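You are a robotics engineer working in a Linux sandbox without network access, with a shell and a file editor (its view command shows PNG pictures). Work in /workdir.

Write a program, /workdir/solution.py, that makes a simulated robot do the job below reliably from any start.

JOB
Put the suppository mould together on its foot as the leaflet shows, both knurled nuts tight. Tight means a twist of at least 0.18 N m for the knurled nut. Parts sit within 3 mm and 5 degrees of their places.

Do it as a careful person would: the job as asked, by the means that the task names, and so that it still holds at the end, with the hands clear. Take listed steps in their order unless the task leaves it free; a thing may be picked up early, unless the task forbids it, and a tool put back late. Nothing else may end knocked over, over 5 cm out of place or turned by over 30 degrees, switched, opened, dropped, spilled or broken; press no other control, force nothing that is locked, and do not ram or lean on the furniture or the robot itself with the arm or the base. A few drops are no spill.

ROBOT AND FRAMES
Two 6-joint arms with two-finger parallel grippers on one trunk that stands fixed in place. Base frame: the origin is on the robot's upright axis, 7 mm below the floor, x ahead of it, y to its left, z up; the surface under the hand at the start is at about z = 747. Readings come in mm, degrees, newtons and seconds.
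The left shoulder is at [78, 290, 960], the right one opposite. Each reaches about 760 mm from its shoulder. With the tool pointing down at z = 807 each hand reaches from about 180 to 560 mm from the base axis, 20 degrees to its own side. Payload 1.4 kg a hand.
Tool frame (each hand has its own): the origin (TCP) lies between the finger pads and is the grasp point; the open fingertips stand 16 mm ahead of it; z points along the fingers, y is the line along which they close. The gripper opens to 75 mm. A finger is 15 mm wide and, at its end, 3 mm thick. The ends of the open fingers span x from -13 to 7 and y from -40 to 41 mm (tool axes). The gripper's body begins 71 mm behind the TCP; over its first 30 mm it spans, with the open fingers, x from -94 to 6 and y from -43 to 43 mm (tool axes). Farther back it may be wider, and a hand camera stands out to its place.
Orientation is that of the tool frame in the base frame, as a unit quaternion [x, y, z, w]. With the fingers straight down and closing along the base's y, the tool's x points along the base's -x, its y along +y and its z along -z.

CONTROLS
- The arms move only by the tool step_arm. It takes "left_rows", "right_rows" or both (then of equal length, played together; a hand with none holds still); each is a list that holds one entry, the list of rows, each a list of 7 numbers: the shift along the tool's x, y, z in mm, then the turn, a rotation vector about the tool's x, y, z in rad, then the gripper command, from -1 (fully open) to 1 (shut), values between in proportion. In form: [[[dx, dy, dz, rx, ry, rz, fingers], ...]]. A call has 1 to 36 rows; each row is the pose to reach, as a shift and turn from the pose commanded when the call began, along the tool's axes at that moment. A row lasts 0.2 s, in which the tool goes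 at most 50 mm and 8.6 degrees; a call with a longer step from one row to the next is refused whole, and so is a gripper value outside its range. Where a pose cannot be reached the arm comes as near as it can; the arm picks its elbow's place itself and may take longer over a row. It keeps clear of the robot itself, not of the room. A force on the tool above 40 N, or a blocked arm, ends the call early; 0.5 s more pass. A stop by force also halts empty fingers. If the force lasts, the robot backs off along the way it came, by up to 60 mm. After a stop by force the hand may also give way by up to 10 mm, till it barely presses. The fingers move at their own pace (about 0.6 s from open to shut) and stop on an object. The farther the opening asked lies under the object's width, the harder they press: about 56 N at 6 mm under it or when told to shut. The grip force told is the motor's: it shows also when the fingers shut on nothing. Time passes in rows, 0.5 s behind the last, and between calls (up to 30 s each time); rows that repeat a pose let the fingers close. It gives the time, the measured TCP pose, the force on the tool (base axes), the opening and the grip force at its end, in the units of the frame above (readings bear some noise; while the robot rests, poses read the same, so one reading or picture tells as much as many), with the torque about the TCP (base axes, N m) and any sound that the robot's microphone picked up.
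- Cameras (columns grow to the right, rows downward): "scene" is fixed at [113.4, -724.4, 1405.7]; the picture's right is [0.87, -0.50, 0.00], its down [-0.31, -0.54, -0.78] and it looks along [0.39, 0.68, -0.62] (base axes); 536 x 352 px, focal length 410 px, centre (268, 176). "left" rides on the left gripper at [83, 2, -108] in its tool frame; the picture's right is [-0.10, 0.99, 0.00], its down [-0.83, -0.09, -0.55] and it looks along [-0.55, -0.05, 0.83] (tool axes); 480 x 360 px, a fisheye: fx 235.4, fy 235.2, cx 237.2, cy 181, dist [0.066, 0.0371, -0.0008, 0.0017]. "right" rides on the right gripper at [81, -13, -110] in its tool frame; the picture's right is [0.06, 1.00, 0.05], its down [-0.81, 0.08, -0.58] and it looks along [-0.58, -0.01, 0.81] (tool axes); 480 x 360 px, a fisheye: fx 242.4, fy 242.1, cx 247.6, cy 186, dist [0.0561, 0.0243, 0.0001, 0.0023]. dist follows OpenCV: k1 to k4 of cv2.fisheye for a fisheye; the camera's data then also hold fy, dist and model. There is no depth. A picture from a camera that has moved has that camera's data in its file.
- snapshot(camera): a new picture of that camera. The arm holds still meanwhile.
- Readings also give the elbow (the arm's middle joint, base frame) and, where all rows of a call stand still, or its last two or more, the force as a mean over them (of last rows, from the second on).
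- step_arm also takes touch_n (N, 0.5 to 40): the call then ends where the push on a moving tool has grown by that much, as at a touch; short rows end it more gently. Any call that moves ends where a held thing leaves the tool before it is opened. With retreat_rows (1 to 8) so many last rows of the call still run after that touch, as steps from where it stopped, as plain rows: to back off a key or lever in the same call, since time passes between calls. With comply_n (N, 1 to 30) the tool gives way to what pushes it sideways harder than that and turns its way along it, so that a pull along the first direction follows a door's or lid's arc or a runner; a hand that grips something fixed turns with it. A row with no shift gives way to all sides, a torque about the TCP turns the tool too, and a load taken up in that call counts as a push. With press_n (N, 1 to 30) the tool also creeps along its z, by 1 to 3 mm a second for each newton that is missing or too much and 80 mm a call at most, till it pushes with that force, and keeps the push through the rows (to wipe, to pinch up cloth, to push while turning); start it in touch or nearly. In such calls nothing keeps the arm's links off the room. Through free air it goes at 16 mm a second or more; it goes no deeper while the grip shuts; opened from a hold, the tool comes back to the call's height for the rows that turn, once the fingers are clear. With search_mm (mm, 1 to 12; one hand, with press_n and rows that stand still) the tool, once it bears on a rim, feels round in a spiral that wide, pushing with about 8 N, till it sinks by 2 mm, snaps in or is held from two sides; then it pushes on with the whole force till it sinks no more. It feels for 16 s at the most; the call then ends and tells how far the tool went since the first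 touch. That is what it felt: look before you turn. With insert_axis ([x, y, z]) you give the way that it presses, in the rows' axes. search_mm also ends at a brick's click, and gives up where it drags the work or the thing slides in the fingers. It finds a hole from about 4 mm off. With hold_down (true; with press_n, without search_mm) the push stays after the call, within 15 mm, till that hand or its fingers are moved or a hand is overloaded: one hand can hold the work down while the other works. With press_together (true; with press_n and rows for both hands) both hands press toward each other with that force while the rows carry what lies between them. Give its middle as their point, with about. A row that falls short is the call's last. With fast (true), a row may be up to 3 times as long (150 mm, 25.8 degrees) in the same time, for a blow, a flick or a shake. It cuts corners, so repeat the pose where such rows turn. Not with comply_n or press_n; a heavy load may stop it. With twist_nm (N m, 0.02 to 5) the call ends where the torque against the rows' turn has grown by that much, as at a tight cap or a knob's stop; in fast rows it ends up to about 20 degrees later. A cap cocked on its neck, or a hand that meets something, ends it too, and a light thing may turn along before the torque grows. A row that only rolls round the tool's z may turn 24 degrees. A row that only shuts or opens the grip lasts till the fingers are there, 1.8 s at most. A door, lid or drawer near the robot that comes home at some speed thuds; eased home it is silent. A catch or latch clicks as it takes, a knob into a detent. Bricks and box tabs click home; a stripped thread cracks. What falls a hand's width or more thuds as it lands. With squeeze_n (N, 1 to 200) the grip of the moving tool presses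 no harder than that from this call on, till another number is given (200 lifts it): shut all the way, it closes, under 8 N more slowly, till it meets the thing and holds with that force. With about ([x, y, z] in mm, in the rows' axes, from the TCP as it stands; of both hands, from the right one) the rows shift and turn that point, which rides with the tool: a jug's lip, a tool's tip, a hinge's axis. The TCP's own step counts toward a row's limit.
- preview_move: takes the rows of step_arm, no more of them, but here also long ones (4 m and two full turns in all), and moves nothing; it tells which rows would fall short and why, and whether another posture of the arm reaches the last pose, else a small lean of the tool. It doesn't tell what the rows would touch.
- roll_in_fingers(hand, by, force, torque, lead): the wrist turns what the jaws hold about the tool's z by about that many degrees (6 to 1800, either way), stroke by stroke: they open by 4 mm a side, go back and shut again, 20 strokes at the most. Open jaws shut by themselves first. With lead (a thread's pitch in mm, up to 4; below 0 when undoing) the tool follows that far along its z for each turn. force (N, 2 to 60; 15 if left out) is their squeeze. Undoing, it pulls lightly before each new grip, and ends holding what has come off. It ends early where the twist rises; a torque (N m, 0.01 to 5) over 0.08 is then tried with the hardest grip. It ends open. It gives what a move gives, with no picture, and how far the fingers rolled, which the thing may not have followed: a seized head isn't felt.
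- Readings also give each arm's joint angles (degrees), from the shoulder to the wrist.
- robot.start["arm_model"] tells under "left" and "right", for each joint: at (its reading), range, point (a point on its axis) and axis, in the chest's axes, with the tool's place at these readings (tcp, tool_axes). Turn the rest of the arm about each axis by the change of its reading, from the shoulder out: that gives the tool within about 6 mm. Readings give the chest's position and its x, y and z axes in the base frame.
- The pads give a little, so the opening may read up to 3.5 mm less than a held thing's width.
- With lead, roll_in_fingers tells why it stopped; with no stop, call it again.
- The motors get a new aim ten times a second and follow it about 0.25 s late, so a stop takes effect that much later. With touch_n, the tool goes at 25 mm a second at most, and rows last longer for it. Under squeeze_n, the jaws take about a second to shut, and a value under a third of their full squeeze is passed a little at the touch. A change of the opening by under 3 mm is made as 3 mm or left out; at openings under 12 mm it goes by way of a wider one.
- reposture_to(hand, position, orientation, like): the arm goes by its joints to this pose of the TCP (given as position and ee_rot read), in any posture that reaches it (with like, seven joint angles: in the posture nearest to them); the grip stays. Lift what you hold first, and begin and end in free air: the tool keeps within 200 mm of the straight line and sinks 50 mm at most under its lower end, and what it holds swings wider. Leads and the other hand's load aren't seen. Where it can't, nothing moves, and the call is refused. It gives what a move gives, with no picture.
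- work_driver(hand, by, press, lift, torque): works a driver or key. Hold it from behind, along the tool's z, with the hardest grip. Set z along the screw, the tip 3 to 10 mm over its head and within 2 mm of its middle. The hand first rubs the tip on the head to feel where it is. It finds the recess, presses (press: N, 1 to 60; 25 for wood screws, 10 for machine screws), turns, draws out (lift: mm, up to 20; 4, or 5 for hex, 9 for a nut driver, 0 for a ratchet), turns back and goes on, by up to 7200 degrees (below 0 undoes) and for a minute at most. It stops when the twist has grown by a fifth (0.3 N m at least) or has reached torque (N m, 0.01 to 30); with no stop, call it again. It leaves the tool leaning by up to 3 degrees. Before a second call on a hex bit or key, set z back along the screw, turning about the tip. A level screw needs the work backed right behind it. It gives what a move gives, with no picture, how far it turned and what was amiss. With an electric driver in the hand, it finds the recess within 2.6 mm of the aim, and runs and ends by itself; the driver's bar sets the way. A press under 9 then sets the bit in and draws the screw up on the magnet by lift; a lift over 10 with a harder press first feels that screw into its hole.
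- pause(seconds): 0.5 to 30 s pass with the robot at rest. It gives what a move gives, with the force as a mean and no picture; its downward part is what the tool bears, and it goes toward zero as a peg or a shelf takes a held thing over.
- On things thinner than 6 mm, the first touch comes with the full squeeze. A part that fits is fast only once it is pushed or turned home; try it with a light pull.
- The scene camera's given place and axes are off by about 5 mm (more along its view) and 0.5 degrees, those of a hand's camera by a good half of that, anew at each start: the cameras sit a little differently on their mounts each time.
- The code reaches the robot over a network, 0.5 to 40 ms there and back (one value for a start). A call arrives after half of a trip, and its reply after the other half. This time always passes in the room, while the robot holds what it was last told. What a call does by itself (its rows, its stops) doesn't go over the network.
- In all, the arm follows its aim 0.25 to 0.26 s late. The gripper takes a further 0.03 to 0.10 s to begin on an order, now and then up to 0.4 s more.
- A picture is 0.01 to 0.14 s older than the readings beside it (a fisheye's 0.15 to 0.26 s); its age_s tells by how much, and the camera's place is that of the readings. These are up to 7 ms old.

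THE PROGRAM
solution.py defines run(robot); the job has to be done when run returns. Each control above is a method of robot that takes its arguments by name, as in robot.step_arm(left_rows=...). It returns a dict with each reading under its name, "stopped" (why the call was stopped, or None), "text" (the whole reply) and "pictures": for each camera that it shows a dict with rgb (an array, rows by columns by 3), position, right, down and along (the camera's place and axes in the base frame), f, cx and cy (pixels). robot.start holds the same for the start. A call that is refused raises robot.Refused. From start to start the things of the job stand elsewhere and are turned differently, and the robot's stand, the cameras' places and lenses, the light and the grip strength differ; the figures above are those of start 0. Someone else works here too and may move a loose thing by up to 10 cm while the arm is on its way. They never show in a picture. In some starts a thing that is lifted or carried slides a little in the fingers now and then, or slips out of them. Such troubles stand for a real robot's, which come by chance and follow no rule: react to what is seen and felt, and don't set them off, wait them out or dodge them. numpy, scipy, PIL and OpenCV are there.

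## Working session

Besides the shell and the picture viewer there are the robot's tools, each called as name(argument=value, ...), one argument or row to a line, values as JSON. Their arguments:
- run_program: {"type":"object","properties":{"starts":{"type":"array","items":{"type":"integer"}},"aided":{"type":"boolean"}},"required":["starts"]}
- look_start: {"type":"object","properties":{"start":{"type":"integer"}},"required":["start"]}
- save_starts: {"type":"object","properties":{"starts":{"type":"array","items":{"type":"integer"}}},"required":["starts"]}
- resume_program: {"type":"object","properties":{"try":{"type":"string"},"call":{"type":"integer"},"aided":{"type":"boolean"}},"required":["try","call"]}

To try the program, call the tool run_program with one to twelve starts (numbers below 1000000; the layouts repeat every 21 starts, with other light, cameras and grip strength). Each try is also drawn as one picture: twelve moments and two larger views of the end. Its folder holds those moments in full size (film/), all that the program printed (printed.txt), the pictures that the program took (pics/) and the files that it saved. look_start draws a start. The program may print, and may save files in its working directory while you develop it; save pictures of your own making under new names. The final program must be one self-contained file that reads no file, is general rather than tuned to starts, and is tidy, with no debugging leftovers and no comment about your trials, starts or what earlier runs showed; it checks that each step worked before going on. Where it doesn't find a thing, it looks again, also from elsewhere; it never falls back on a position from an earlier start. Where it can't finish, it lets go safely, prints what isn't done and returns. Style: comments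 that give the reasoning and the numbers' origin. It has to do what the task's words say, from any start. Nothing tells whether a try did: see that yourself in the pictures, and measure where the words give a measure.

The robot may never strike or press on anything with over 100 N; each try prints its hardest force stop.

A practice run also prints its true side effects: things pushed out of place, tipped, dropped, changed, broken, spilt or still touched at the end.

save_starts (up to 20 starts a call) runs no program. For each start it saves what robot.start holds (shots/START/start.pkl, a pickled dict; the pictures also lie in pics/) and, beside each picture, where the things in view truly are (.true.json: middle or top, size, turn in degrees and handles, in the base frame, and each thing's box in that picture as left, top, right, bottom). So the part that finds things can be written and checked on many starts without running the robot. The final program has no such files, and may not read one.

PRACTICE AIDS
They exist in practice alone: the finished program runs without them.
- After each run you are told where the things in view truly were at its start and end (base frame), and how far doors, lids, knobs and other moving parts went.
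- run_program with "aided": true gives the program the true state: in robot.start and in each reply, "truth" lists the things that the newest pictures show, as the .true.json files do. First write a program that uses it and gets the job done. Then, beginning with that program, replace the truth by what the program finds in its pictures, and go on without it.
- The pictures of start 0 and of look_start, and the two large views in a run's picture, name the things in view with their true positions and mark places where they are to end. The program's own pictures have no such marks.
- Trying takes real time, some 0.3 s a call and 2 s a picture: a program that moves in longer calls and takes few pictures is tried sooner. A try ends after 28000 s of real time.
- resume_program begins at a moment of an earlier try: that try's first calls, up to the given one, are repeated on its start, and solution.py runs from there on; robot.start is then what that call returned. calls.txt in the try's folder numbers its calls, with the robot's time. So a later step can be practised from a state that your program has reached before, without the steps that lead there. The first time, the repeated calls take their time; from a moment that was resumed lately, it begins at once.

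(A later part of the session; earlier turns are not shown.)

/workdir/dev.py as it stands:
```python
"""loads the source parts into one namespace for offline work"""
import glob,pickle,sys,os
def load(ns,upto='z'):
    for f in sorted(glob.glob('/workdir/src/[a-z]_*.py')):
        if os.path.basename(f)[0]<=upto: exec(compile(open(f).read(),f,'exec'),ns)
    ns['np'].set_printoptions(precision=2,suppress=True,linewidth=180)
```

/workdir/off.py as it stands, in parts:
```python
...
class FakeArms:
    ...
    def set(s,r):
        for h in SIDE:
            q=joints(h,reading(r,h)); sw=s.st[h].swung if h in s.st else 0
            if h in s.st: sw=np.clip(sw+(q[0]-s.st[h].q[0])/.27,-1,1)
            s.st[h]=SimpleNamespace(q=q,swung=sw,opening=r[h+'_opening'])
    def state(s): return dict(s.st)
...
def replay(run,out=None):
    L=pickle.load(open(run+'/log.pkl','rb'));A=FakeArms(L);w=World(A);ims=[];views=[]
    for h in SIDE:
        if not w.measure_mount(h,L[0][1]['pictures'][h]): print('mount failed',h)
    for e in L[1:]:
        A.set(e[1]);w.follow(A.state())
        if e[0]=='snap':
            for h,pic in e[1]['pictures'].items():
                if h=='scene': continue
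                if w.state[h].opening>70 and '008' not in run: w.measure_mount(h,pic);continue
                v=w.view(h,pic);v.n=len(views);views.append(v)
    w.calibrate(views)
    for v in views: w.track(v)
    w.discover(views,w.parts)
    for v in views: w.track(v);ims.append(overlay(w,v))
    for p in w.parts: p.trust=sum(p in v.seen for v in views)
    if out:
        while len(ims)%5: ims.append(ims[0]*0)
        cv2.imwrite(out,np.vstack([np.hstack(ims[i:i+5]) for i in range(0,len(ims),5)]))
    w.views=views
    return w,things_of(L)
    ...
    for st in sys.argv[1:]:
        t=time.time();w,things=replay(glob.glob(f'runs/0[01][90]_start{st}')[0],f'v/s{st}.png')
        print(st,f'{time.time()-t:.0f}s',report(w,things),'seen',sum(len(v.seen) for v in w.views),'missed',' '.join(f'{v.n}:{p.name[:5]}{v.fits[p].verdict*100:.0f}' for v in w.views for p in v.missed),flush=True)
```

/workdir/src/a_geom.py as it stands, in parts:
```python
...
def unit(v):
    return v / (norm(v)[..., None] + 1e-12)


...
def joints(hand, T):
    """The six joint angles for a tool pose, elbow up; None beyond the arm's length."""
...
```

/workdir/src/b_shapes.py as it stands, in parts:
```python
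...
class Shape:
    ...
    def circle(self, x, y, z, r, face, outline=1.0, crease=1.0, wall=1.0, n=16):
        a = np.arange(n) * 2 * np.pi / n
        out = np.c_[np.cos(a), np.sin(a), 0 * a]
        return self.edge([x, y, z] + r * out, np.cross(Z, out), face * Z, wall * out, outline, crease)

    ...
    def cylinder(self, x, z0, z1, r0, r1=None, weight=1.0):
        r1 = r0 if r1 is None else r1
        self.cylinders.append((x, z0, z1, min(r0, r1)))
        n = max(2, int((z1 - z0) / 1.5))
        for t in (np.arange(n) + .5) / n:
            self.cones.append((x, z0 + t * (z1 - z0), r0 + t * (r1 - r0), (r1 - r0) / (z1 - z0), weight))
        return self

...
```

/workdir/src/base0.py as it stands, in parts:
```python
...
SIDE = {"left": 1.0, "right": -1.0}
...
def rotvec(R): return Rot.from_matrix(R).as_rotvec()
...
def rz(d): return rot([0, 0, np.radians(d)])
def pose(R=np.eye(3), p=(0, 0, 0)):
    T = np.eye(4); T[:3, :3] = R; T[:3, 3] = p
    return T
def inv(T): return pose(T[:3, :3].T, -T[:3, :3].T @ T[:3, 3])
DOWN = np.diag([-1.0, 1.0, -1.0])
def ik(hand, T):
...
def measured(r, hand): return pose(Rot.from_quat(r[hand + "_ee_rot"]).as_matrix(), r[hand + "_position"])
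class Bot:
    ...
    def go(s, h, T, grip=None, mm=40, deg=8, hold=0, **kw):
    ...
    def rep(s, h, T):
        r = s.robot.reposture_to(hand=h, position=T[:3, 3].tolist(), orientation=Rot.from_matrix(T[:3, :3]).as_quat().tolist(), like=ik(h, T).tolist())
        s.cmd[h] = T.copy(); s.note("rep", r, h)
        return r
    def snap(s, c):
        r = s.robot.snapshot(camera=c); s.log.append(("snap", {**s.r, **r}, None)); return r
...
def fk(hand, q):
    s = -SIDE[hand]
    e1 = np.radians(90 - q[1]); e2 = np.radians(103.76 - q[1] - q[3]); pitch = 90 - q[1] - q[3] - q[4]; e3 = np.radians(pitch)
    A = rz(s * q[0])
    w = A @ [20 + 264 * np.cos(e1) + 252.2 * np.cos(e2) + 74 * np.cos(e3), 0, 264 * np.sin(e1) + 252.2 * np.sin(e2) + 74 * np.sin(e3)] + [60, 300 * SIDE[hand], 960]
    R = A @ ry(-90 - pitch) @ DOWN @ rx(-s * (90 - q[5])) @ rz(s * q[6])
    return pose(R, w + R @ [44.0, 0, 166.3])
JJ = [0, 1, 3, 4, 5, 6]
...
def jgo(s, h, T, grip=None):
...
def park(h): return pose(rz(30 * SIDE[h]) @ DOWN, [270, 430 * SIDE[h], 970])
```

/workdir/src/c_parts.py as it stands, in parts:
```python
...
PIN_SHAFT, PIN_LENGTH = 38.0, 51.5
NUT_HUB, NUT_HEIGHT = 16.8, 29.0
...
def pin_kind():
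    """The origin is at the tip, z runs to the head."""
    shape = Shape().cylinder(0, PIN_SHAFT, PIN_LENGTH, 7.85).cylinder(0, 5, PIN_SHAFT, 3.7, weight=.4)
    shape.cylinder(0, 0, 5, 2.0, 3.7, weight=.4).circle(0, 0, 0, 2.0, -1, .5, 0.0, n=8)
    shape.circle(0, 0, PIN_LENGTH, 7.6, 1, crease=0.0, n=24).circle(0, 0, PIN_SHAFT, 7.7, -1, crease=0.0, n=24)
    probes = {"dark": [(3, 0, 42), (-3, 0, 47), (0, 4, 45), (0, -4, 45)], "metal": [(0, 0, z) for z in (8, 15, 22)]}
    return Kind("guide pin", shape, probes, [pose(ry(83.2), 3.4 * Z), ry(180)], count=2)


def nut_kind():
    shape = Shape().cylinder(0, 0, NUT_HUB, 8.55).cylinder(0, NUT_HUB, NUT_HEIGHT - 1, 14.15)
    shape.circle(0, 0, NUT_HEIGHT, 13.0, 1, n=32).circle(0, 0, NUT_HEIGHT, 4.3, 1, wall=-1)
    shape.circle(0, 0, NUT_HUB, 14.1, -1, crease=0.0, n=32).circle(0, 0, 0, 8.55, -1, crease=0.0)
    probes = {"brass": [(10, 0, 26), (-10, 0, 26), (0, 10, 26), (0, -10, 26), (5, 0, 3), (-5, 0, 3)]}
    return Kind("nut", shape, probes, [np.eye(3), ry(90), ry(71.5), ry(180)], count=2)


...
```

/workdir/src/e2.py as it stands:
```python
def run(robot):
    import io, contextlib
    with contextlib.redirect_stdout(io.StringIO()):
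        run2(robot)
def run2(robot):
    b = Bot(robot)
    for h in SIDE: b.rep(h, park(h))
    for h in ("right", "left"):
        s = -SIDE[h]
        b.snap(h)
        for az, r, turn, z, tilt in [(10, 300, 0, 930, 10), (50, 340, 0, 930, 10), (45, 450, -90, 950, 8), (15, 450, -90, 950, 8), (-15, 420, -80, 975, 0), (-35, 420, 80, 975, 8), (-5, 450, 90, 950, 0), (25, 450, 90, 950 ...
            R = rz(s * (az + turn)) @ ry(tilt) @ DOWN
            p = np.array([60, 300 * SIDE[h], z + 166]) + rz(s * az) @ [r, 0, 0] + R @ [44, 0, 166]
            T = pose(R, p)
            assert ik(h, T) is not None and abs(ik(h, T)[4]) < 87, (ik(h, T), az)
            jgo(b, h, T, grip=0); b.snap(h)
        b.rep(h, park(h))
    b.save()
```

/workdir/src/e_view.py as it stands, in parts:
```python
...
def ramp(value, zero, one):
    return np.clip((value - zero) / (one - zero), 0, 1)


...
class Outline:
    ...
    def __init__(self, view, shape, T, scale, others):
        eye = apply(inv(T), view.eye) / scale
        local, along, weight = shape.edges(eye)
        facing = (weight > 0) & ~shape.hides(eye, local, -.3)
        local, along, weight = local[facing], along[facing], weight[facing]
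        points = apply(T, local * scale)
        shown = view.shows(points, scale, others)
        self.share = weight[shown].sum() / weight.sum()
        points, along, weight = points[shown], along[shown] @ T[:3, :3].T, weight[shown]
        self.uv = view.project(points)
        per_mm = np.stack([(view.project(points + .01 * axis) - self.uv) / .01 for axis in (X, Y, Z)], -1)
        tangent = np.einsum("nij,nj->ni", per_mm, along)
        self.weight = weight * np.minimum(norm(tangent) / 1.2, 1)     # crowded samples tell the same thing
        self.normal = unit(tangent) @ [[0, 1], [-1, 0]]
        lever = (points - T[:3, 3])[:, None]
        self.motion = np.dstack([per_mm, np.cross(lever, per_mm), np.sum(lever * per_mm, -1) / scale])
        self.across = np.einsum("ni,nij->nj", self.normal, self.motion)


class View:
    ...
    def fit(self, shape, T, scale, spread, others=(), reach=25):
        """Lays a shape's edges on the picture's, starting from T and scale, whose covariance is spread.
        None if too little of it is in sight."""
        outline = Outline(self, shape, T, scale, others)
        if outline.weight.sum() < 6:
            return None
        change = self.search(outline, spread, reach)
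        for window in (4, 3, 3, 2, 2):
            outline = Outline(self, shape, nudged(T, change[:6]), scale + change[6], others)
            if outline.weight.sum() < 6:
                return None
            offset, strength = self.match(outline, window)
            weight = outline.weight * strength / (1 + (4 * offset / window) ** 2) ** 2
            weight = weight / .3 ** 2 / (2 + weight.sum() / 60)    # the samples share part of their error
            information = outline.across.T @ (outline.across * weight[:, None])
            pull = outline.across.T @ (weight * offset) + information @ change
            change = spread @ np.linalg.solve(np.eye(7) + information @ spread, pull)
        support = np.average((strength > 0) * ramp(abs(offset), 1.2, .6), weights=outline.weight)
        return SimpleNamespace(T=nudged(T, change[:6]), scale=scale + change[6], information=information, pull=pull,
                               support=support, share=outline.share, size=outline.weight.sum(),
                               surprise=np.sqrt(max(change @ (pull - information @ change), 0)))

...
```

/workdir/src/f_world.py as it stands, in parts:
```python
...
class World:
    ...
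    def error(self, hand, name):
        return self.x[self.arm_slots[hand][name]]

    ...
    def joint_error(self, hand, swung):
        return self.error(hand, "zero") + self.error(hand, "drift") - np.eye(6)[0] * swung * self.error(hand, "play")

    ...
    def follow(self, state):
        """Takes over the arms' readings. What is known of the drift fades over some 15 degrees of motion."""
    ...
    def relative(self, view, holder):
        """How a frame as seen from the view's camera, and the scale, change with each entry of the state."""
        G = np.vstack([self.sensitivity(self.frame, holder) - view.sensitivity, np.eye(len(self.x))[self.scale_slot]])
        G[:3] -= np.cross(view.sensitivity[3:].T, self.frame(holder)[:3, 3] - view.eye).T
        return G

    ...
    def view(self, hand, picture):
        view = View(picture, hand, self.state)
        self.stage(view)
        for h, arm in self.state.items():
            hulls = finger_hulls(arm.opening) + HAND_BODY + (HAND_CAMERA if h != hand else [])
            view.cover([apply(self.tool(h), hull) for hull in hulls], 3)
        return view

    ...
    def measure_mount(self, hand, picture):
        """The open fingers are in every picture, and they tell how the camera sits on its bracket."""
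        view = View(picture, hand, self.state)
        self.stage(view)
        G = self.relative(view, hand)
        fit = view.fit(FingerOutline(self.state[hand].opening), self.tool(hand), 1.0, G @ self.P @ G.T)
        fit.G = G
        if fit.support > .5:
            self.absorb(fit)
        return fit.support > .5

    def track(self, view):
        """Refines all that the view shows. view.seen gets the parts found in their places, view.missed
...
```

View /workdir/v/m.png

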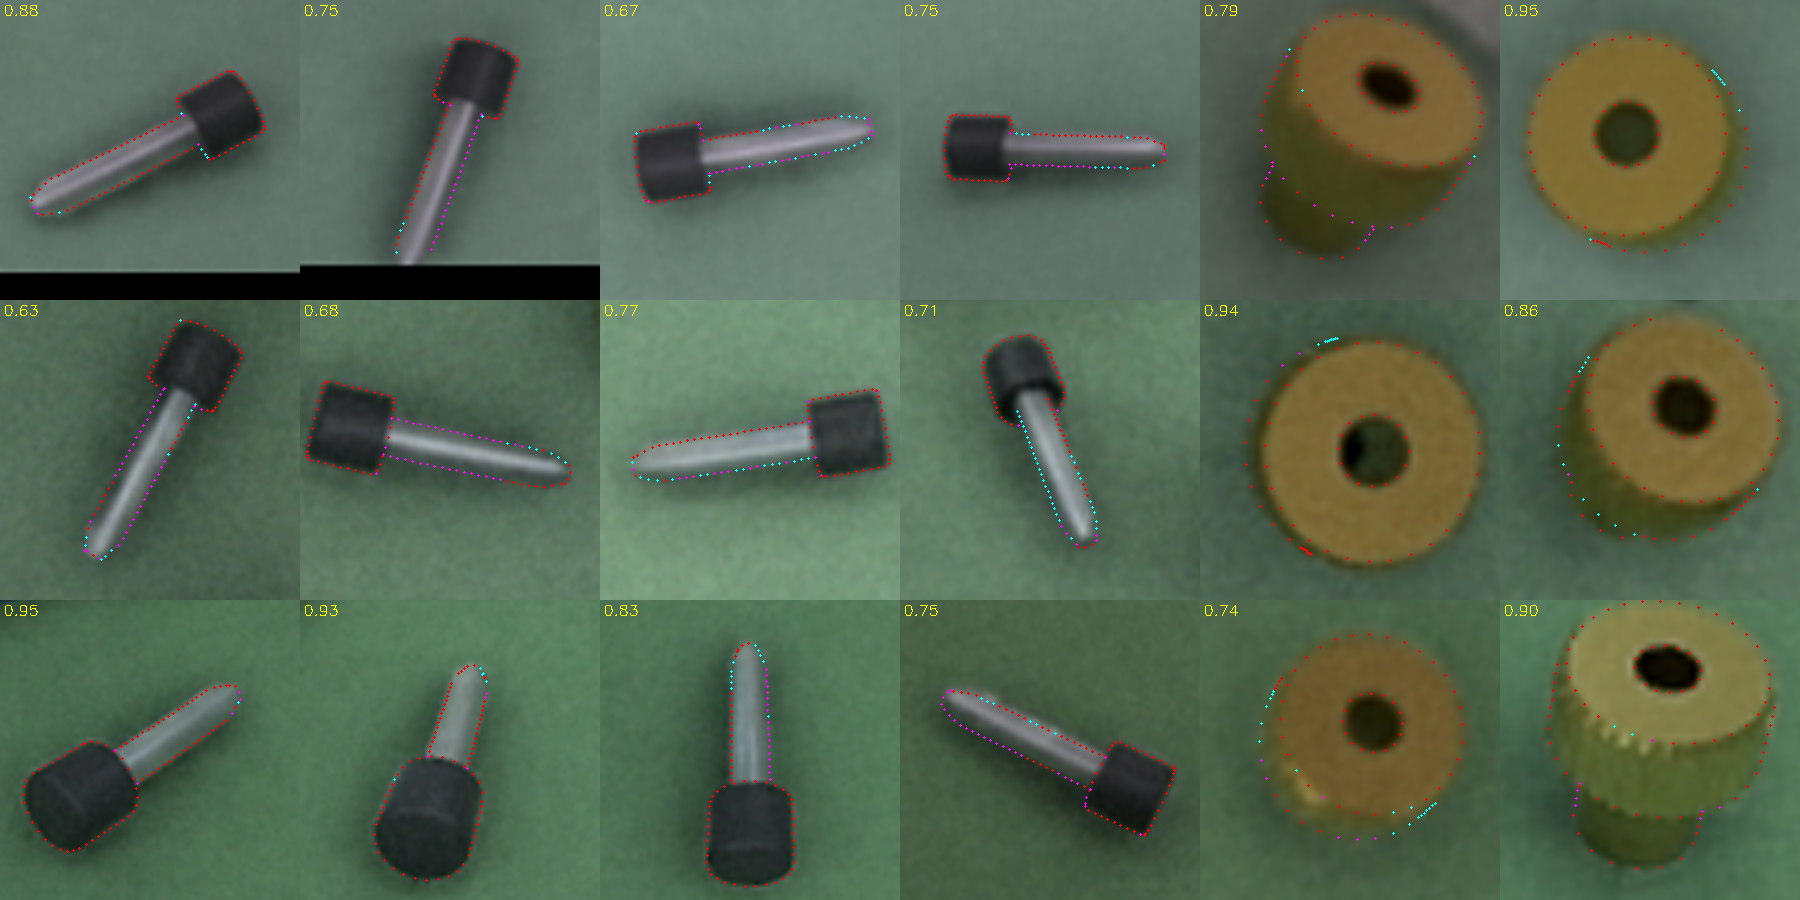

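```bash
cd /workdir && python3 - <<'EOF'
s=open('/workdir/src/e_view.py').read()
s=s.replace('''        self.normal = unit(tangent)''','''        self.expected = self.weight * np.minimum(weight, 1)           # a faint edge may be missing altogether
        self.normal = unit(tangent)''')
s=s.replace("ramp(abs(offset), 1.2, .6), weights=outline.weight)","ramp(abs(offset), 1.2, .6), weights=outline.expected)")
open('/workdir/src/e_view.py','w').write(s)
s=open('/workdir/src/c_parts.py').read()
s=s.replace("cylinder(0, 5, PIN_SHAFT, 3.7, weight=.4)","cylinder(0, 7, PIN_SHAFT, 3.4, weight=.4)").replace("shape.cylinder(0, 0, 5, 2.0, 3.7, weight=.4).circle(0, 0, 0, 2.0,","shape.cylinder(0, 0, 7, 1.6, 3.4, weight=.4).circle(0, 0, 0, 1.6,")
s=s.replace("cylinder(0, 0, NUT_HUB, 8.55).cylinder(0, NUT_HUB, NUT_HEIGHT - 1, 14.15)","cylinder(0, 0, NUT_HUB, 8.55, weight=.6).cylinder(0, NUT_HUB, NUT_HEIGHT - 1, 14.15, weight=.6)")
s=s.replace("circle(0, 0, NUT_HUB, 14.1, -1, crease=0.0, n=32).circle(0, 0, 0, 8.55, -1, crease=0.0)","circle(0, 0, NUT_HUB, 14.1, -1, .6, 0.0, n=32).circle(0, 0, 0, 8.55, -1, .6, 0.0)")
open('/workdir/src/c_parts.py','w').write(s)
EOF
export OMP_NUM_THREADS=1 OPENBLAS_NUM_THREADS=1; (python3 off.py 0 1 2 3 4 5 6 7 8 9 10 > v/o1.txt &  python3 off.py 11 12 13 14 15 16 17 18 19 20 > v/o2.txt; wait); cat v/o1.txt v/o2.txt | cut -c1-250; python3 -m cProfile -s cumtime off.py 3 | head -30 | cut -c1-120
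```

```text
0 21s scale -0.004 z -0.4 off [-8.34 -4.71] rms 1.8 seen 73 missed 7:pin b69 8:foot71 8:nut66 13:nut42 13:guide51 13:guide69
1 22s scale +0.011 z +0.6 off [ 1.16 -4.86] rms 2.7 seen 74 missed 3:guide71
2 21s scale +0.009 z +1.9 off [-1.73 -2.75] rms 2.2 seen 76 missed 
3 20s scale -0.002 z -1.8 off [-2.26  0.21] rms 0.5 seen 82 missed 7:pin b70
4 20s scale -0.003 z -1.6 off [-1.24 -2.91] rms 1.4 seen 77 missed 13:nut67 13:guide54
5 22s scale +0.007 z +3.6 off [4.84 1.24] rms 1.2 seen 77 missed 
6 21s scale -0.005 z -6.1 off [-0.26  0.65] rms 1.1 seen 71 missed 0:nut21 2:guide34 3:nut31 8:nut69 8:guide46 8:guide51 11:pin b21 13:nut37 13:nut52 13:guide58
7 19s scale +0.004 z -0.0 off [-2.64 -1.11] rms 0.9 seen 73 missed 5:barre66 7:pin b64
8 20s scale +0.013 z +3.6 off [ 8.74 -0.94] rms 2.5 seen 83 missed 0:pin b71 7:guide70 13:nut67
9 20s scale +0.010 z +2.5 off [ 6.74 -1.76] rms 1.4 seen 74 missed 11:guide56 13:nut61 15:pin b68
10 20s scale +0.009 z +2.5 off [-2.83  3.95] rms 2.5 seen 74 missed 0:guide68 2:foot69 8:nut64 8:guide71
11 22s scale +0.006 z -0.6 off [-2.25 -3.64] rms 2.0 seen 70 missed 8:foot70 8:barre63 8:nut56 8:nut48 13:nut25
12 23s scale +0.002 z -0.9 off [-5.45  1.45] rms 1.0 seen 75 missed 8:nut70 13:nut60 13:nut58
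13 21s scale -0.000 z -3.2 off [-4.57  1.35] rms 0.9 seen 72 missed 5:guide56 8:guide71 13:guide71
14 21s scale +0.009 z +2.7 off [-4.81  1.95] rms 2.1 seen 74 missed 
15 22s scale +0.017 z +2.1 off [ 0.03 -8.28] rms 4.1 weak nut TILT nut seen 69 missed 4:nut65 5:nut4 13:nut44
16 19s scale +0.002 z -2.4 off [ 0.77 -0.82] rms 0.5 seen 79 missed 8:tip p66 13:nut63
17 18s scale -0.001 z -4.5 off [-2.86 -5.38] rms 1.7 seen 70 missed 
18 19s scale +0.011 z -0.5 off [-2.81  0.8 ] rms 1.9 seen 75 missed 8:pouri72
19 19s scale +0.006 z +2.0 off [7.02 0.41] rms 1.3 seen 69 missed 1:foot72
20 20s scale +0.002 z -0.7 off [ 2.81 -1.16] rms 0.6 seen 76 missed 8:nut69 8:guide68 13:guide12
3 22s scale -0.002 z -1.8 off [-2.26  0.21] rms 0.5 seen 82 missed 7:pin b70
         7236425 function calls (7202126 primitive calls) in 22.586 seconds

   Ordered by: cumulative time

   ncalls  tottime  percall  cumtime  percall filename:lineno(function)
    401/1    0.003    0.000   22.588   22.588 {built-in method builtins.exec}
        1    0.000    0.000   22.588   22.588 off.py:1(<module>)
        1    0.006    0.006   22.209   22.209 off.py:43(replay)
      128    0.451    0.004   17.864    0.140 f_world.py:215(sightings)
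        1    0.001    0.001   13.263   13.263 f_world.py:234(discover)
      878    0.020    0.000   10.225    0.012 f_world.py:161(examine)
      882    0.128    0.000    8.729    0.010 e_view.py:159(fit)
        1    0.009    0.009    5.446    5.446 f_world.py:254(calibrate)
      224    0.331    0.001    4.966    0.022 e_view.py:189(candidates)
     4289    0.338    0.000    4.748    0.001 e_view.py:45(__init__)
   217963    4.358    0.000    4.358    0.000 {method 'reduce' of 'numpy.ufunc' objects}
      368    0.041    0.000    3.854    0.010 f_world.py:81(distance)
      368    0.612    0.002    3.554    0.010 b_shapes.py:96(distance)
    24924    2.325    0.000    2.869    0.000 e_view.py:80(project)
      667    1.441    0.002    2.630    0.004 e_view.py:120(search)
     5210    0.138    0.000    2.537    0.000 e_view.py:98(shows)
       32    0.002    0.000    2.501    0.078 f_world.py:194(track)
     1897    0.008    0.000    2.431    0.001 e_view.py:106(colour)
     1332    0.048    0.000    2.193    0.002 f_world.py:89(sensitivity)
    29684    0.016    0.000    2.168    0.000 {method 'max' of 'numpy.ndarray' objects}
    29684    0.009    0.000    2.152    0.000 _methods.py:41(_amax)
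    31927    1.312    0.000    1.980    0.000 b_shapes.py:76(hides)
    72147    0.076    0.000    1.734    0.000 fromnumeric.py:2338(sum)
    73118    0.091    0.000    1.687    0.000 fromnumeric.py:69(_wrapreduction)
```

```bash
cd /workdir && cat > t7.py <<'EOF'
from off import *
oc,ot=World.calibrate,World.track
def c(s,v): oc(s,v); print('cal %.4f +- %.4f'%(s.scale,s.P[0,0]**.5),end=' | ')
def t(s,v):
    ot(s,v)
    if v.n%4==3: print('%.4f'%s.scale,end=' ')
World.calibrate,World.track=c,t
for st in sys.argv[1:]:
    w,th=replay(glob.glob(f'runs/0[01][90]_start{st}')[0]);print('+-%.4f'%w.P[0,0]**.5,[t['size'][0]/184 for t in th if t['name'] in PLATES][:1])
    for h in SIDE: print(h,*[w.error(h,n) for n in ('zero','stand','mount','play')])
EOF
export OMP_NUM_THREADS=1 OPENBLAS_NUM_THREADS=1; python3 t7.py 8 15 > v/o1.txt & python3 t7.py 0 6; wait; cat v/o1.txt
```

```text
cal 0.9423 +- 0.0082 | 0.9460 0.9456 0.9427 0.9381 0.9383 0.9383 0.9373 0.9365 +-0.0017 [0.9402173913043478]
left [ 0.2   1.02  0.96  2.67  3.03 -1.68] [10.11  1.89  2.12  0.03 -1.62  0.11] [-3.46  3.17  4.92  0.13  0.14 -0.3 ] [0.28]
right [-0.06  0.44 -0.24  0.35  0.94  1.58] [-9.61 -1.87 -3.15  0.32 -1.13 -0.04] [-3.62  2.51  6.52 -0.09 -0.14  0.1 ] [0.21]
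cal 0.9675 +- 0.0091 | 0.9599 0.9586 0.9608 0.9593 0.9588 0.9576 0.9576 0.9572 +-0.0015 [0.9619565217391305]
left [-0.26  1.17 -0.04 -0.01 -1.39 -1.7 ] [-1.19 -0.9  -3.18 -0.08 -1.34 -0.14] [-5.42  1.15 12.31 -0.14 -0.22 -0.06] [0.17]
right [ 0.25  0.72  1.46 -0.79  1.19  0.87] [ 1.4   0.92  3.56  0.35 -1.31  0.15] [-5.34  2.57 11.73 -0.04 -0.08  0.08] [0.42]
cal 1.0713 +- 0.0084 | 1.0746 1.0734 1.0735 1.0754 1.0726 1.0735 1.0718 1.0726 +-0.0016 [1.059782608695652]
left [-0.27  1.26 -0.77 -1.65 -1.28  1.03] [ 1.05  1.91  4.78  0.35 -0.38 -0.15] [ 8.52  2.   -6.39 -0.19 -0.33  0.26] [-0.2]
right [ 0.09  1.16 -2.04 -0.75  1.28  2.37] [-1.49 -1.9  -3.79 -0.03 -0.49  0.05] [ 12.65   3.96 -12.63  -0.23  -0.8   -0.11] [-0.14]
cal 1.0636 +- 0.0086 | 1.0665 1.0762 1.0695 1.0704 1.0643 1.0672 1.0656 1.0657 +-0.0016 [1.048913043478261]
left [ 0.06  1.62 -0.2  -0.6   1.34  0.51] [ 2.45  2.35  4.73  0.38 -0.81  0.04] [12.04  6.13 -7.67  0.03 -0.6   0.04] [-0.09]
right [ 0.04  1.55 -2.29  0.71  2.03 -1.42] [-2.71 -2.34 -5.12  0.21 -0.29  0.02] [  8.39  -0.2  -11.39   0.12  -0.99  -0.1 ] [-0.2]
```

```bash
cd /workdir && python3 - <<'EOF'
s=open('/workdir/src/f_world.py').read()
s=s.replace('''        G = self.relative(view, hand)
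''','''        G = self.relative(view, hand)
        G[6] = 0                # the fingers do not share the kit's scale
''')
open('/workdir/src/f_world.py','w').write(s)
EOF
export OMP_NUM_THREADS=1 OPENBLAS_NUM_THREADS=1; (python3 off.py 0 1 2 3 4 5 6 7 8 9 10 > v/o1.txt &  python3 off.py 11 12 13 14 15 16 17 18 19 20 > v/o2.txt; wait); cat v/o1.txt v/o2.txt | cut -c1-250; python3 t7.py 8 15 > v/o1.txt & python3 t7.py 0 6; wait; cat v/o1.txt
```

```text
0 21s scale +0.006 z -1.2 off [-5.96 -5.37] rms 1.6 seen 74 missed 7:pin b67 8:foot70 8:nut66 13:nut41 13:guide48
1 23s scale +0.005 z -2.6 off [ 0.42 -3.53] rms 1.7 seen 73 missed 3:guide68 3:guide72
2 22s scale +0.004 z -1.1 off [-2.37 -2.96] rms 1.6 seen 75 missed 3:guide68
3 21s scale +0.003 z -0.7 off [-1.37 -0.39] rms 1.2 seen 82 missed 7:pin b71
4 20s scale +0.004 z -0.1 off [-0.38 -3.09] rms 1.3 seen 77 missed 13:nut72 13:guide52
5 22s scale +0.003 z +1.0 off [5.04 1.85] rms 0.8 seen 78 missed 
6 21s scale +0.004 z -3.9 off [ 1.08 -0.86] rms 1.0 seen 71 missed 2:guide35 8:nut64 8:guide60 8:guide46 11:pin b22 13:nut36 13:nut54 13:guide56
7 21s scale +0.005 z -0.1 off [-2.32 -1.17] rms 1.0 seen 73 missed 5:barre65 7:pin b65
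8 22s scale +0.004 z -1.8 off [8.97 0.22] rms 1.0 seen 82 missed 7:guide70 13:nut69
9 22s scale +0.006 z +0.1 off [ 6.51 -2.15] rms 0.8 seen 77 missed 11:guide55 13:nut61
10 22s scale +0.003 z -0.8 off [-3.76  3.54] rms 1.2 seen 73 missed 0:guide67 2:foot70 8:nut63 8:guide68
11 22s scale +0.006 z -1.3 off [-2.   -3.47] rms 1.9 seen 70 missed 8:foot71 8:barre62 8:nut56 8:nut49 13:nut26
12 23s scale +0.001 z -2.0 off [-5.52  1.71] rms 1.0 seen 76 missed 8:nut70 13:nut57 13:nut60
13 23s scale +0.005 z -0.5 off [-4.34  0.3 ] rms 0.6 seen 73 missed 5:guide56 13:guide71
14 22s scale +0.004 z -0.5 off [-5.19  2.13] rms 1.2 seen 75 missed 
15 22s scale +0.006 z -4.1 off [ 0.   -6.11] rms 1.8 weak nut TILT nut seen 72 missed 5:nut5 13:nut70
16 20s scale +0.006 z -0.2 off [ 1.2  -0.25] rms 0.7 seen 79 missed 8:tip p59 13:nut63
17 19s scale +0.005 z -3.7 off [-1.9  -7.17] rms 2.4 seen 70 missed 
18 21s scale +0.007 z -2.9 off [-2.88  0.26] rms 1.3 seen 77 missed 
19 22s scale +0.003 z -1.1 off [6.44 0.79] rms 0.8 seen 69 missed 1:foot71
20 22s scale +0.004 z -1.3 off [ 3.3  -1.63] rms 0.8 seen 76 missed 8:nut68 8:guide69 13:guide37
cal 0.9513 +- 0.0075 | 0.9525 0.9532 0.9502 0.9480 0.9473 0.9476 0.9467 0.9463 +-0.0014 [0.9402173913043478]
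left [ 0.28  1.46  0.72  2.31  3.12 -1.64] [ 9.57  4.1   1.79  0.23 -1.4   0.15] [ 1.68  3.51 -1.35  0.19  0.   -0.33] [0.07]
right [-0.06  0.91 -0.46 -0.08  0.89  1.6 ] [-9.16 -4.08 -2.67  0.17 -0.98 -0.03] [ 0.51  1.7   1.19 -0.1  -0.21  0.02] [0.04]
cal 0.9707 +- 0.0076 | 0.9705 0.9698 0.9698 0.9686 0.9677 0.9670 0.9666 0.9661 +-0.0012 [0.9619565217391305]
left [-0.22  1.51 -0.22 -0.37 -1.35 -1.68] [-1.8   0.98  0.82  0.01 -1.1  -0.12] [-1.83  1.41  8.29 -0.14 -0.33 -0.01] [0.06]
right [ 0.19  1.1   0.24 -0.16  1.17  0.97] [ 1.85 -0.96 -0.83  0.09 -0.95  0.1 ] [ 2.26  1.69  3.02 -0.12 -0.33 -0.08] [0.08]
cal 1.0667 +- 0.0077 | 1.0678 1.0664 1.0660 1.0655 1.0643 1.0646 1.0639 1.0639 +-0.0013 [1.059782608695652]
left [-0.25  0.99  0.08 -2.08 -1.39  1.07] [ 0.39  0.17  3.86  0.13 -0.63 -0.14] [ 2.15  1.03  0.81 -0.23 -0.16  0.16] [0.06]
right [ 0.19  0.75 -0.61 -1.6   1.35  2.31] [-0.68 -0.15 -1.86  0.13 -0.76  0.11] [ 6.19  4.24 -4.77 -0.21 -0.6  -0.02] [0.13]
cal 1.0609 +- 0.0083 | 1.0576 1.0607 1.0583 1.0573 1.0549 1.0554 1.0548 1.0547 +-0.0012 [1.048913043478261]
left [-0.08  1.56  0.41 -0.81  1.19  0.25] [ 2.9   1.    2.27  0.15 -1.18 -0.05] [ 6.1   5.23 -0.89  0.12 -0.32  0.04] [0.05]
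right [ 0.13  1.05 -0.65 -0.31  2.14 -1.51] [-3.05 -0.97 -1.52  0.35 -0.51  0.07] [ 0.34  0.53 -1.75  0.13 -0.73  0.05] [0.09]
```

```bash
cd /workdir && cat > src/e3.py <<'EOF'
_run2 = run2
def run2(robot):
    Bot.save0 = Bot.save; keep = []
    Bot.save = lambda s: keep.append(s)
    _run2(robot); b = keep[0]; h = "right"
    T = pose(rz(40) @ DOWN, [440, -200, 870]); jgo(b, h, pose(T[:3, :3], [430, -220, 950]), grip=75); jgo(b, h, T)
    q0 = ik(h, T); tri = lambda t: 2 / np.pi * np.arcsin(np.sin(2 * np.pi * t))
    for i in range(90):
        q = q0 + np.array([1.2, 2, 0, 1.3, 1.6, 1.6, 1.6]) * tri(i / np.array([40, 56, 1, 36, 44, 30, 48]))
        b.go(h, fk(h, q), hold=1); b.snap(h)
    b.save0()
EOF
cat src/base0.py src/e2.py src/e3.py > solution.py
```

```text
(no output)
```

run_program(
  starts=[7,9],
  aided=true,
)

```text
start 7: the program ran to its end; ended at 150 s after 220 calls; force stops 0; side effects: none; picture: runs/011_start7/film.png
truly, at the start (base frame, mm): tip plate middle [428.0, -321.0, 755.0], turned -167.0 degrees; barrel plate middle [402.0, 257.0, 757.0], turned -103.0 degrees; pouring frame middle [569.0, 304.0, 753.0], turned 122.0 degrees; guide pin middle [315.0, -61.0, 754.0], turned -46.0 degrees; guide pin middle [527.0, 225.0, 754.0], turned -134.0 degrees; dust lid middle [427.0, -246.0, 760.0], turned 169.0 degrees; knurled nut middle [601.0, -238.0, 762.0], turned 93.0 degrees; knurled nut middle [459.0, -101.0, 762.0], turned 151.0 degrees; pin block middle [495.0, 85.0, 770.0], turned -111.0 degrees; mould foot middle [569.0, 5.0, 781.0], turned -107.0 degrees
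truly, at the end (base frame, mm): tip plate middle [428.0, -321.0, 755.0], turned -167.0 degrees; barrel plate middle [402.0, 257.0, 757.0], turned -103.0 degrees; pouring frame middle [569.0, 304.0, 753.0], turned 122.0 degrees; guide pin middle [315.0, -61.0, 754.0], turned -46.0 degrees; guide pin middle [527.0, 225.0, 754.0], turned -134.0 degrees; dust lid middle [427.0, -246.0, 760.0], turned 169.0 degrees; knurled nut middle [601.0, -238.0, 762.0], turned 93.0 degrees; knurled nut middle [459.0, -101.0, 762.0], turned 151.0 degrees; mould foot middle [569.0, 5.0, 781.0], turned -107.0 degrees; pin block middle [495.0, 85.0, 770.0], turned -111.0 degrees; leaflet middle [777.0, -34.0, 871.0], turned -101.0 degrees; wash bottle middle [725.0, -492.0, 852.0], turned -123.0 degrees

start 9: the program ran to its end; ended at 156 s after 220 calls; force stops 0; side effects: none; picture: runs/011_start9/film.png
truly, at the start (base frame, mm): tip plate middle [431.0, -291.0, 747.0], turned -161.0 degrees; barrel plate middle [513.0, 179.0, 749.0], turned -25.0 degrees; pouring frame middle [566.0, 315.0, 745.0], turned -126.0 degrees; guide pin middle [444.0, -7.0, 746.0], turned -164.0 degrees; guide pin middle [334.0, 75.0, 746.0], turned 19.0 degrees; dust lid middle [595.0, -312.0, 753.0], turned 53.0 degrees; knurled nut middle [440.0, -121.0, 755.0], turned 177.0 degrees; knurled nut middle [382.0, -57.0, 755.0], turned -124.0 degrees; pin block middle [451.0, 67.0, 757.0], turned -102.0 degrees; mould foot middle [568.0, -68.0, 775.0], turned -105.0 degrees
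truly, at the end (base frame, mm): tip plate middle [431.0, -291.0, 747.0], turned -161.0 degrees; barrel plate middle [513.0, 179.0, 749.0], turned -25.0 degrees; pouring frame middle [566.0, 315.0, 745.0], turned -126.0 degrees; guide pin middle [444.0, -7.0, 746.0], turned -164.0 degrees; guide pin middle [334.0, 75.0, 746.0], turned 19.0 degrees; dust lid middle [595.0, -312.0, 753.0], turned 53.0 degrees; knurled nut middle [440.0, -121.0, 755.0], turned 177.0 degrees; knurled nut middle [382.0, -57.0, 755.0], turned -124.0 degrees; mould foot middle [568.0, -68.0, 775.0], turned -105.0 degrees; pin block middle [451.0, 67.0, 757.0], turned -102.0 degrees; leaflet middle [803.0, -59.0, 879.0], turned -95.0 degrees
```

```bash
cd /workdir && cat > plot.py <<'EOF'
import numpy as np,cv2
def plot(series,title='',W=420,H=260):
    im=np.full((H,W,3),255,np.uint8);A=np.vstack([np.c_[x,y] for x,y in series]);lo,hi=A.min(0),A.max(0)+1e-9
    for (x,y),c in zip(series,[(200,0,0),(0,0,220),(0,150,0),(150,0,150),(0,150,200),(0,0,0)]*3):
        p=((np.c_[x,y]-lo)/(hi-lo)*[W-20,-(H-40)]+[10,H-15]).astype(np.int32);cv2.polylines(im,[p],False,c,1,cv2.LINE_AA)
        for u in p: cv2.circle(im,tuple(u),1,c,-1)
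    cv2.putText(im,f'{title} x {lo[0]:.2f}..{hi[0]:.2f} y {lo[1]:.2f}..{hi[1]:.2f}',(5,14),0,.45,(0,0,0));im[:,-1]=im[-1]=0;return im
def grid(ims,cols,out='v/m.png'):
    while len(ims)%cols: ims.append(ims[0]*0)
    cv2.imwrite(out,np.vstack([np.hstack(ims[i:i+cols]) for i in range(0,len(ims),cols)]))
EOF
cat > t8.py <<'EOF'
from off import *
from plot import *
ims=[]
for st in (7,9):
    L=pickle.load(open(f'runs/011_start{st}/log.pkl','rb'));os.makedirs('/tmp/r',exist_ok=True);pickle.dump(L[:-182],open('/tmp/r/log.pkl','wb'))
    w,th=replay('/tmp/r');A=w.arms;h='right';R=[]
    for i in range(len(L)-182,len(L)):
        e=L[i];A.set(e[1]);w.follow(A.state())
        if e[0]=='snap':
            s=w.arm_slots[h]['drift'];w.P[s,s]+=.3**2
            v=w.view(h,e[1]['pictures'][h]);w.track(v)
            if len(R)==0:
                k=np.ones(len(w.x));k[s]=0;w.P*=np.outer(1-k,1-k)
            R.append((joints(h,L[i-1][2][h]),w.state[h].q,w.state[h].q+w.joint_error(h,w.state[h].swung)))
    R=np.array(R);R[:,:2]-=R[0,0].copy();R[:,2]-=(R[:,2]-R[:,1]).mean(0);t=np.arange(len(R));print(len(v.seen))
    ims+=[plot([(t,R[:,k,j]) for k in range(3)],f'J{j+1}',320) for j in range(6)]
    ims+=[plot([(R[:,1,j],R[:,2,j]-R[:,1,j])],f'true-read',320) for j in range(6)]
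grid(ims,6)
EOF
export OMP_NUM_THREADS=1 OPENBLAS_NUM_THREADS=1; python3 t8.py
```

```text
7
6
```

View /workdir/v/m.png

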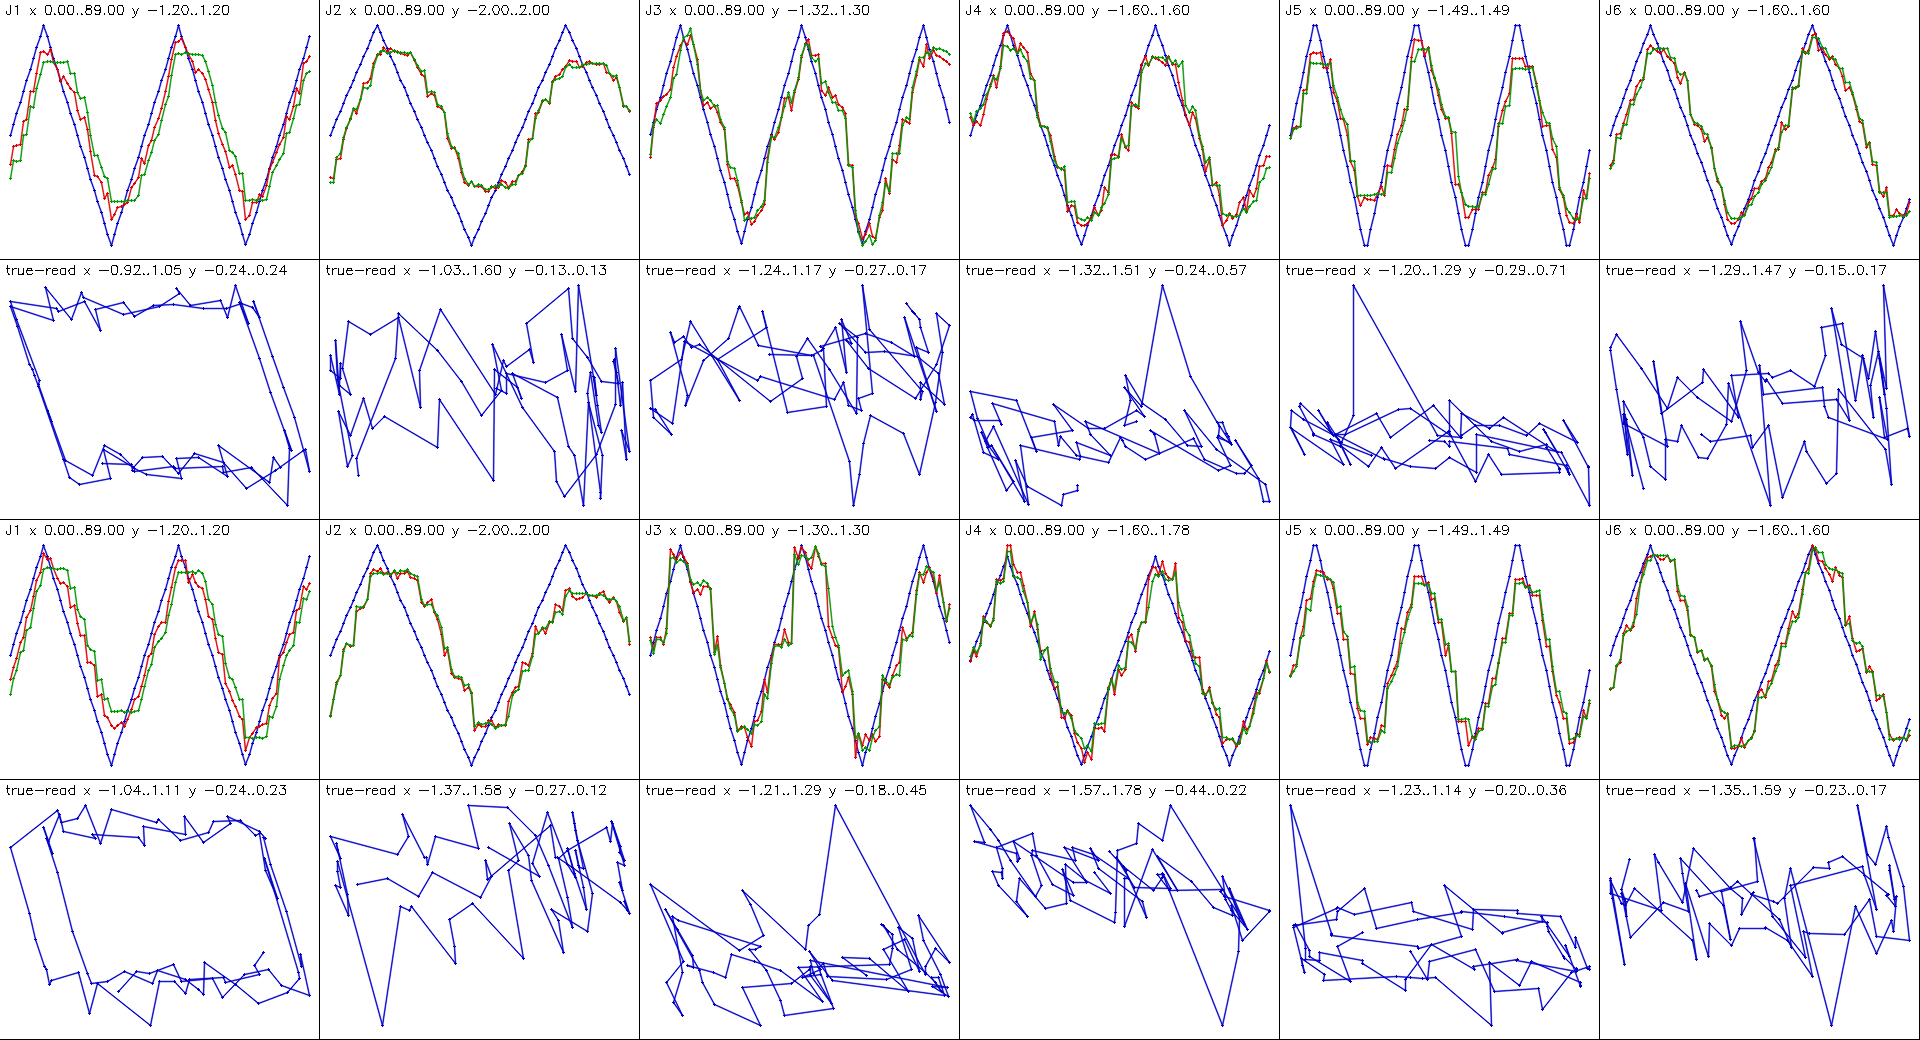

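```bash
cd /workdir && python3 -c "
import pickle
L=pickle.load(open('runs/011_start7/log.pkl','rb'));r=L[-1][1];print({k:v for k,v in r.items() if k.startswith('right')},{k:v for k,v in r['pictures']['right'].items() if k!='rgb'})"
cat > src/e4.py <<'EOF'
def run(robot):
    import io, contextlib
    with contextlib.redirect_stdout(io.StringIO()):
        b = Bot(robot)
        for h in SIDE: b.rep(h, park(h))
        h = "right"; T = pose(rz(40) @ DOWN, [440, -200, 870]); b.rep(h, pose(T[:3, :3], [430, -220, 950])); jgo(b, h, T)
    q0 = ik(h, T); rng = np.random.default_rng(1); band = np.array([.3, 1, 0, .5, .55, .5, .5]); out = {}
    def play(Q):
        rows = []
        for q in Q:
            D = inv(b.cmd[h]) @ fk(h, q); rows.append([*map(float, D[:3, 3]), *map(float, rotvec(D[:3, :3])), -1.0])
        r = robot.step_arm(right_rows=[rows]); b.cmd[h] = fk(h, Q[-1]); return measured(r, h)
    sg = np.array([1, 1, 0, -1, 1, 1, 1]); cur = q0
    def shake(q, n, per, a0, a1=0): return [q + sg * band * (a0 + (a1 - a0) * i / n) * np.cos(2 * np.pi * i / per) for i in range(n)] + [q]
    modes = dict(plain=lambda q: [q, q], runup=lambda q: [q - band * 3 * k for k in (1, 1, 1, .66, .33, 0, 0)],
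        runfast=lambda q: [q - band * 3 * k for k in (1, 1, 0, 0)],
        sh2=lambda q: shake(q, 12, 2, 3), sh4=lambda q: shake(q, 16, 4, 2.5), sh2l=lambda q: shake(q, 30, 2, 2.5), sh3l=lambda q: shake(q, 30, 3, 2), sh4l=lambda q: shake(q, 32, 4, 1.8))
    for name, f in modes.items():
        E = []
        for i in range(14):
            q = q0 + rng.uniform(-.6, .6, 7) * (band > 0); M = play(f(q))
            E.append(np.r_[(ik(h, M) - q)[JJ], M[:3, 3] - fk(h, q)[:3, 3]])
        np.set_printoptions(precision=2); print(name, np.mean(E, 0)[:6], np.std(E, 0))
EOF
cat src/base0.py src/e4.py > solution.py
```

```text
{'right_position': [435.0, -194.6, 863.9], 'right_ee_rot': [-0.357, 0.934, 0.005, -0.008], 'right_ft_force': [-0.1, 0.3, -0.4], 'right_wrist_torque': [0.03, -0.04, 0.01], 'right_opening': 74.9, 'right_gripper_force': 0.1, 'right_joint angles': [18.1, 39.5, 0.0, 78.0, 63.4, 89.5, -23.8], 'right_elbow': [238.9, -241.8, 1164.0], 'right_mean force': [0.22, -0.24, 0.9], "right joints allow a turn about the tool's z of": [150.0, -90.0]} {'position': array([ 379.7, -253.6,  972. ]), 'right': array([-0.7668,  0.6412, -0.0309]), 'down': array([0.4685, 0.5919, 0.6559]), 'along': array([ 0.4388,  0.4885, -0.7543]), 'f': 245.2, 'cx': 236.1, 'cy': 181.8, 'fy': 244.9, 'dist': array([ 0.0734,  0.0339, -0.0017,  0.0022]), 'model': 'fisheye', 'age_s': 0.246}
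```

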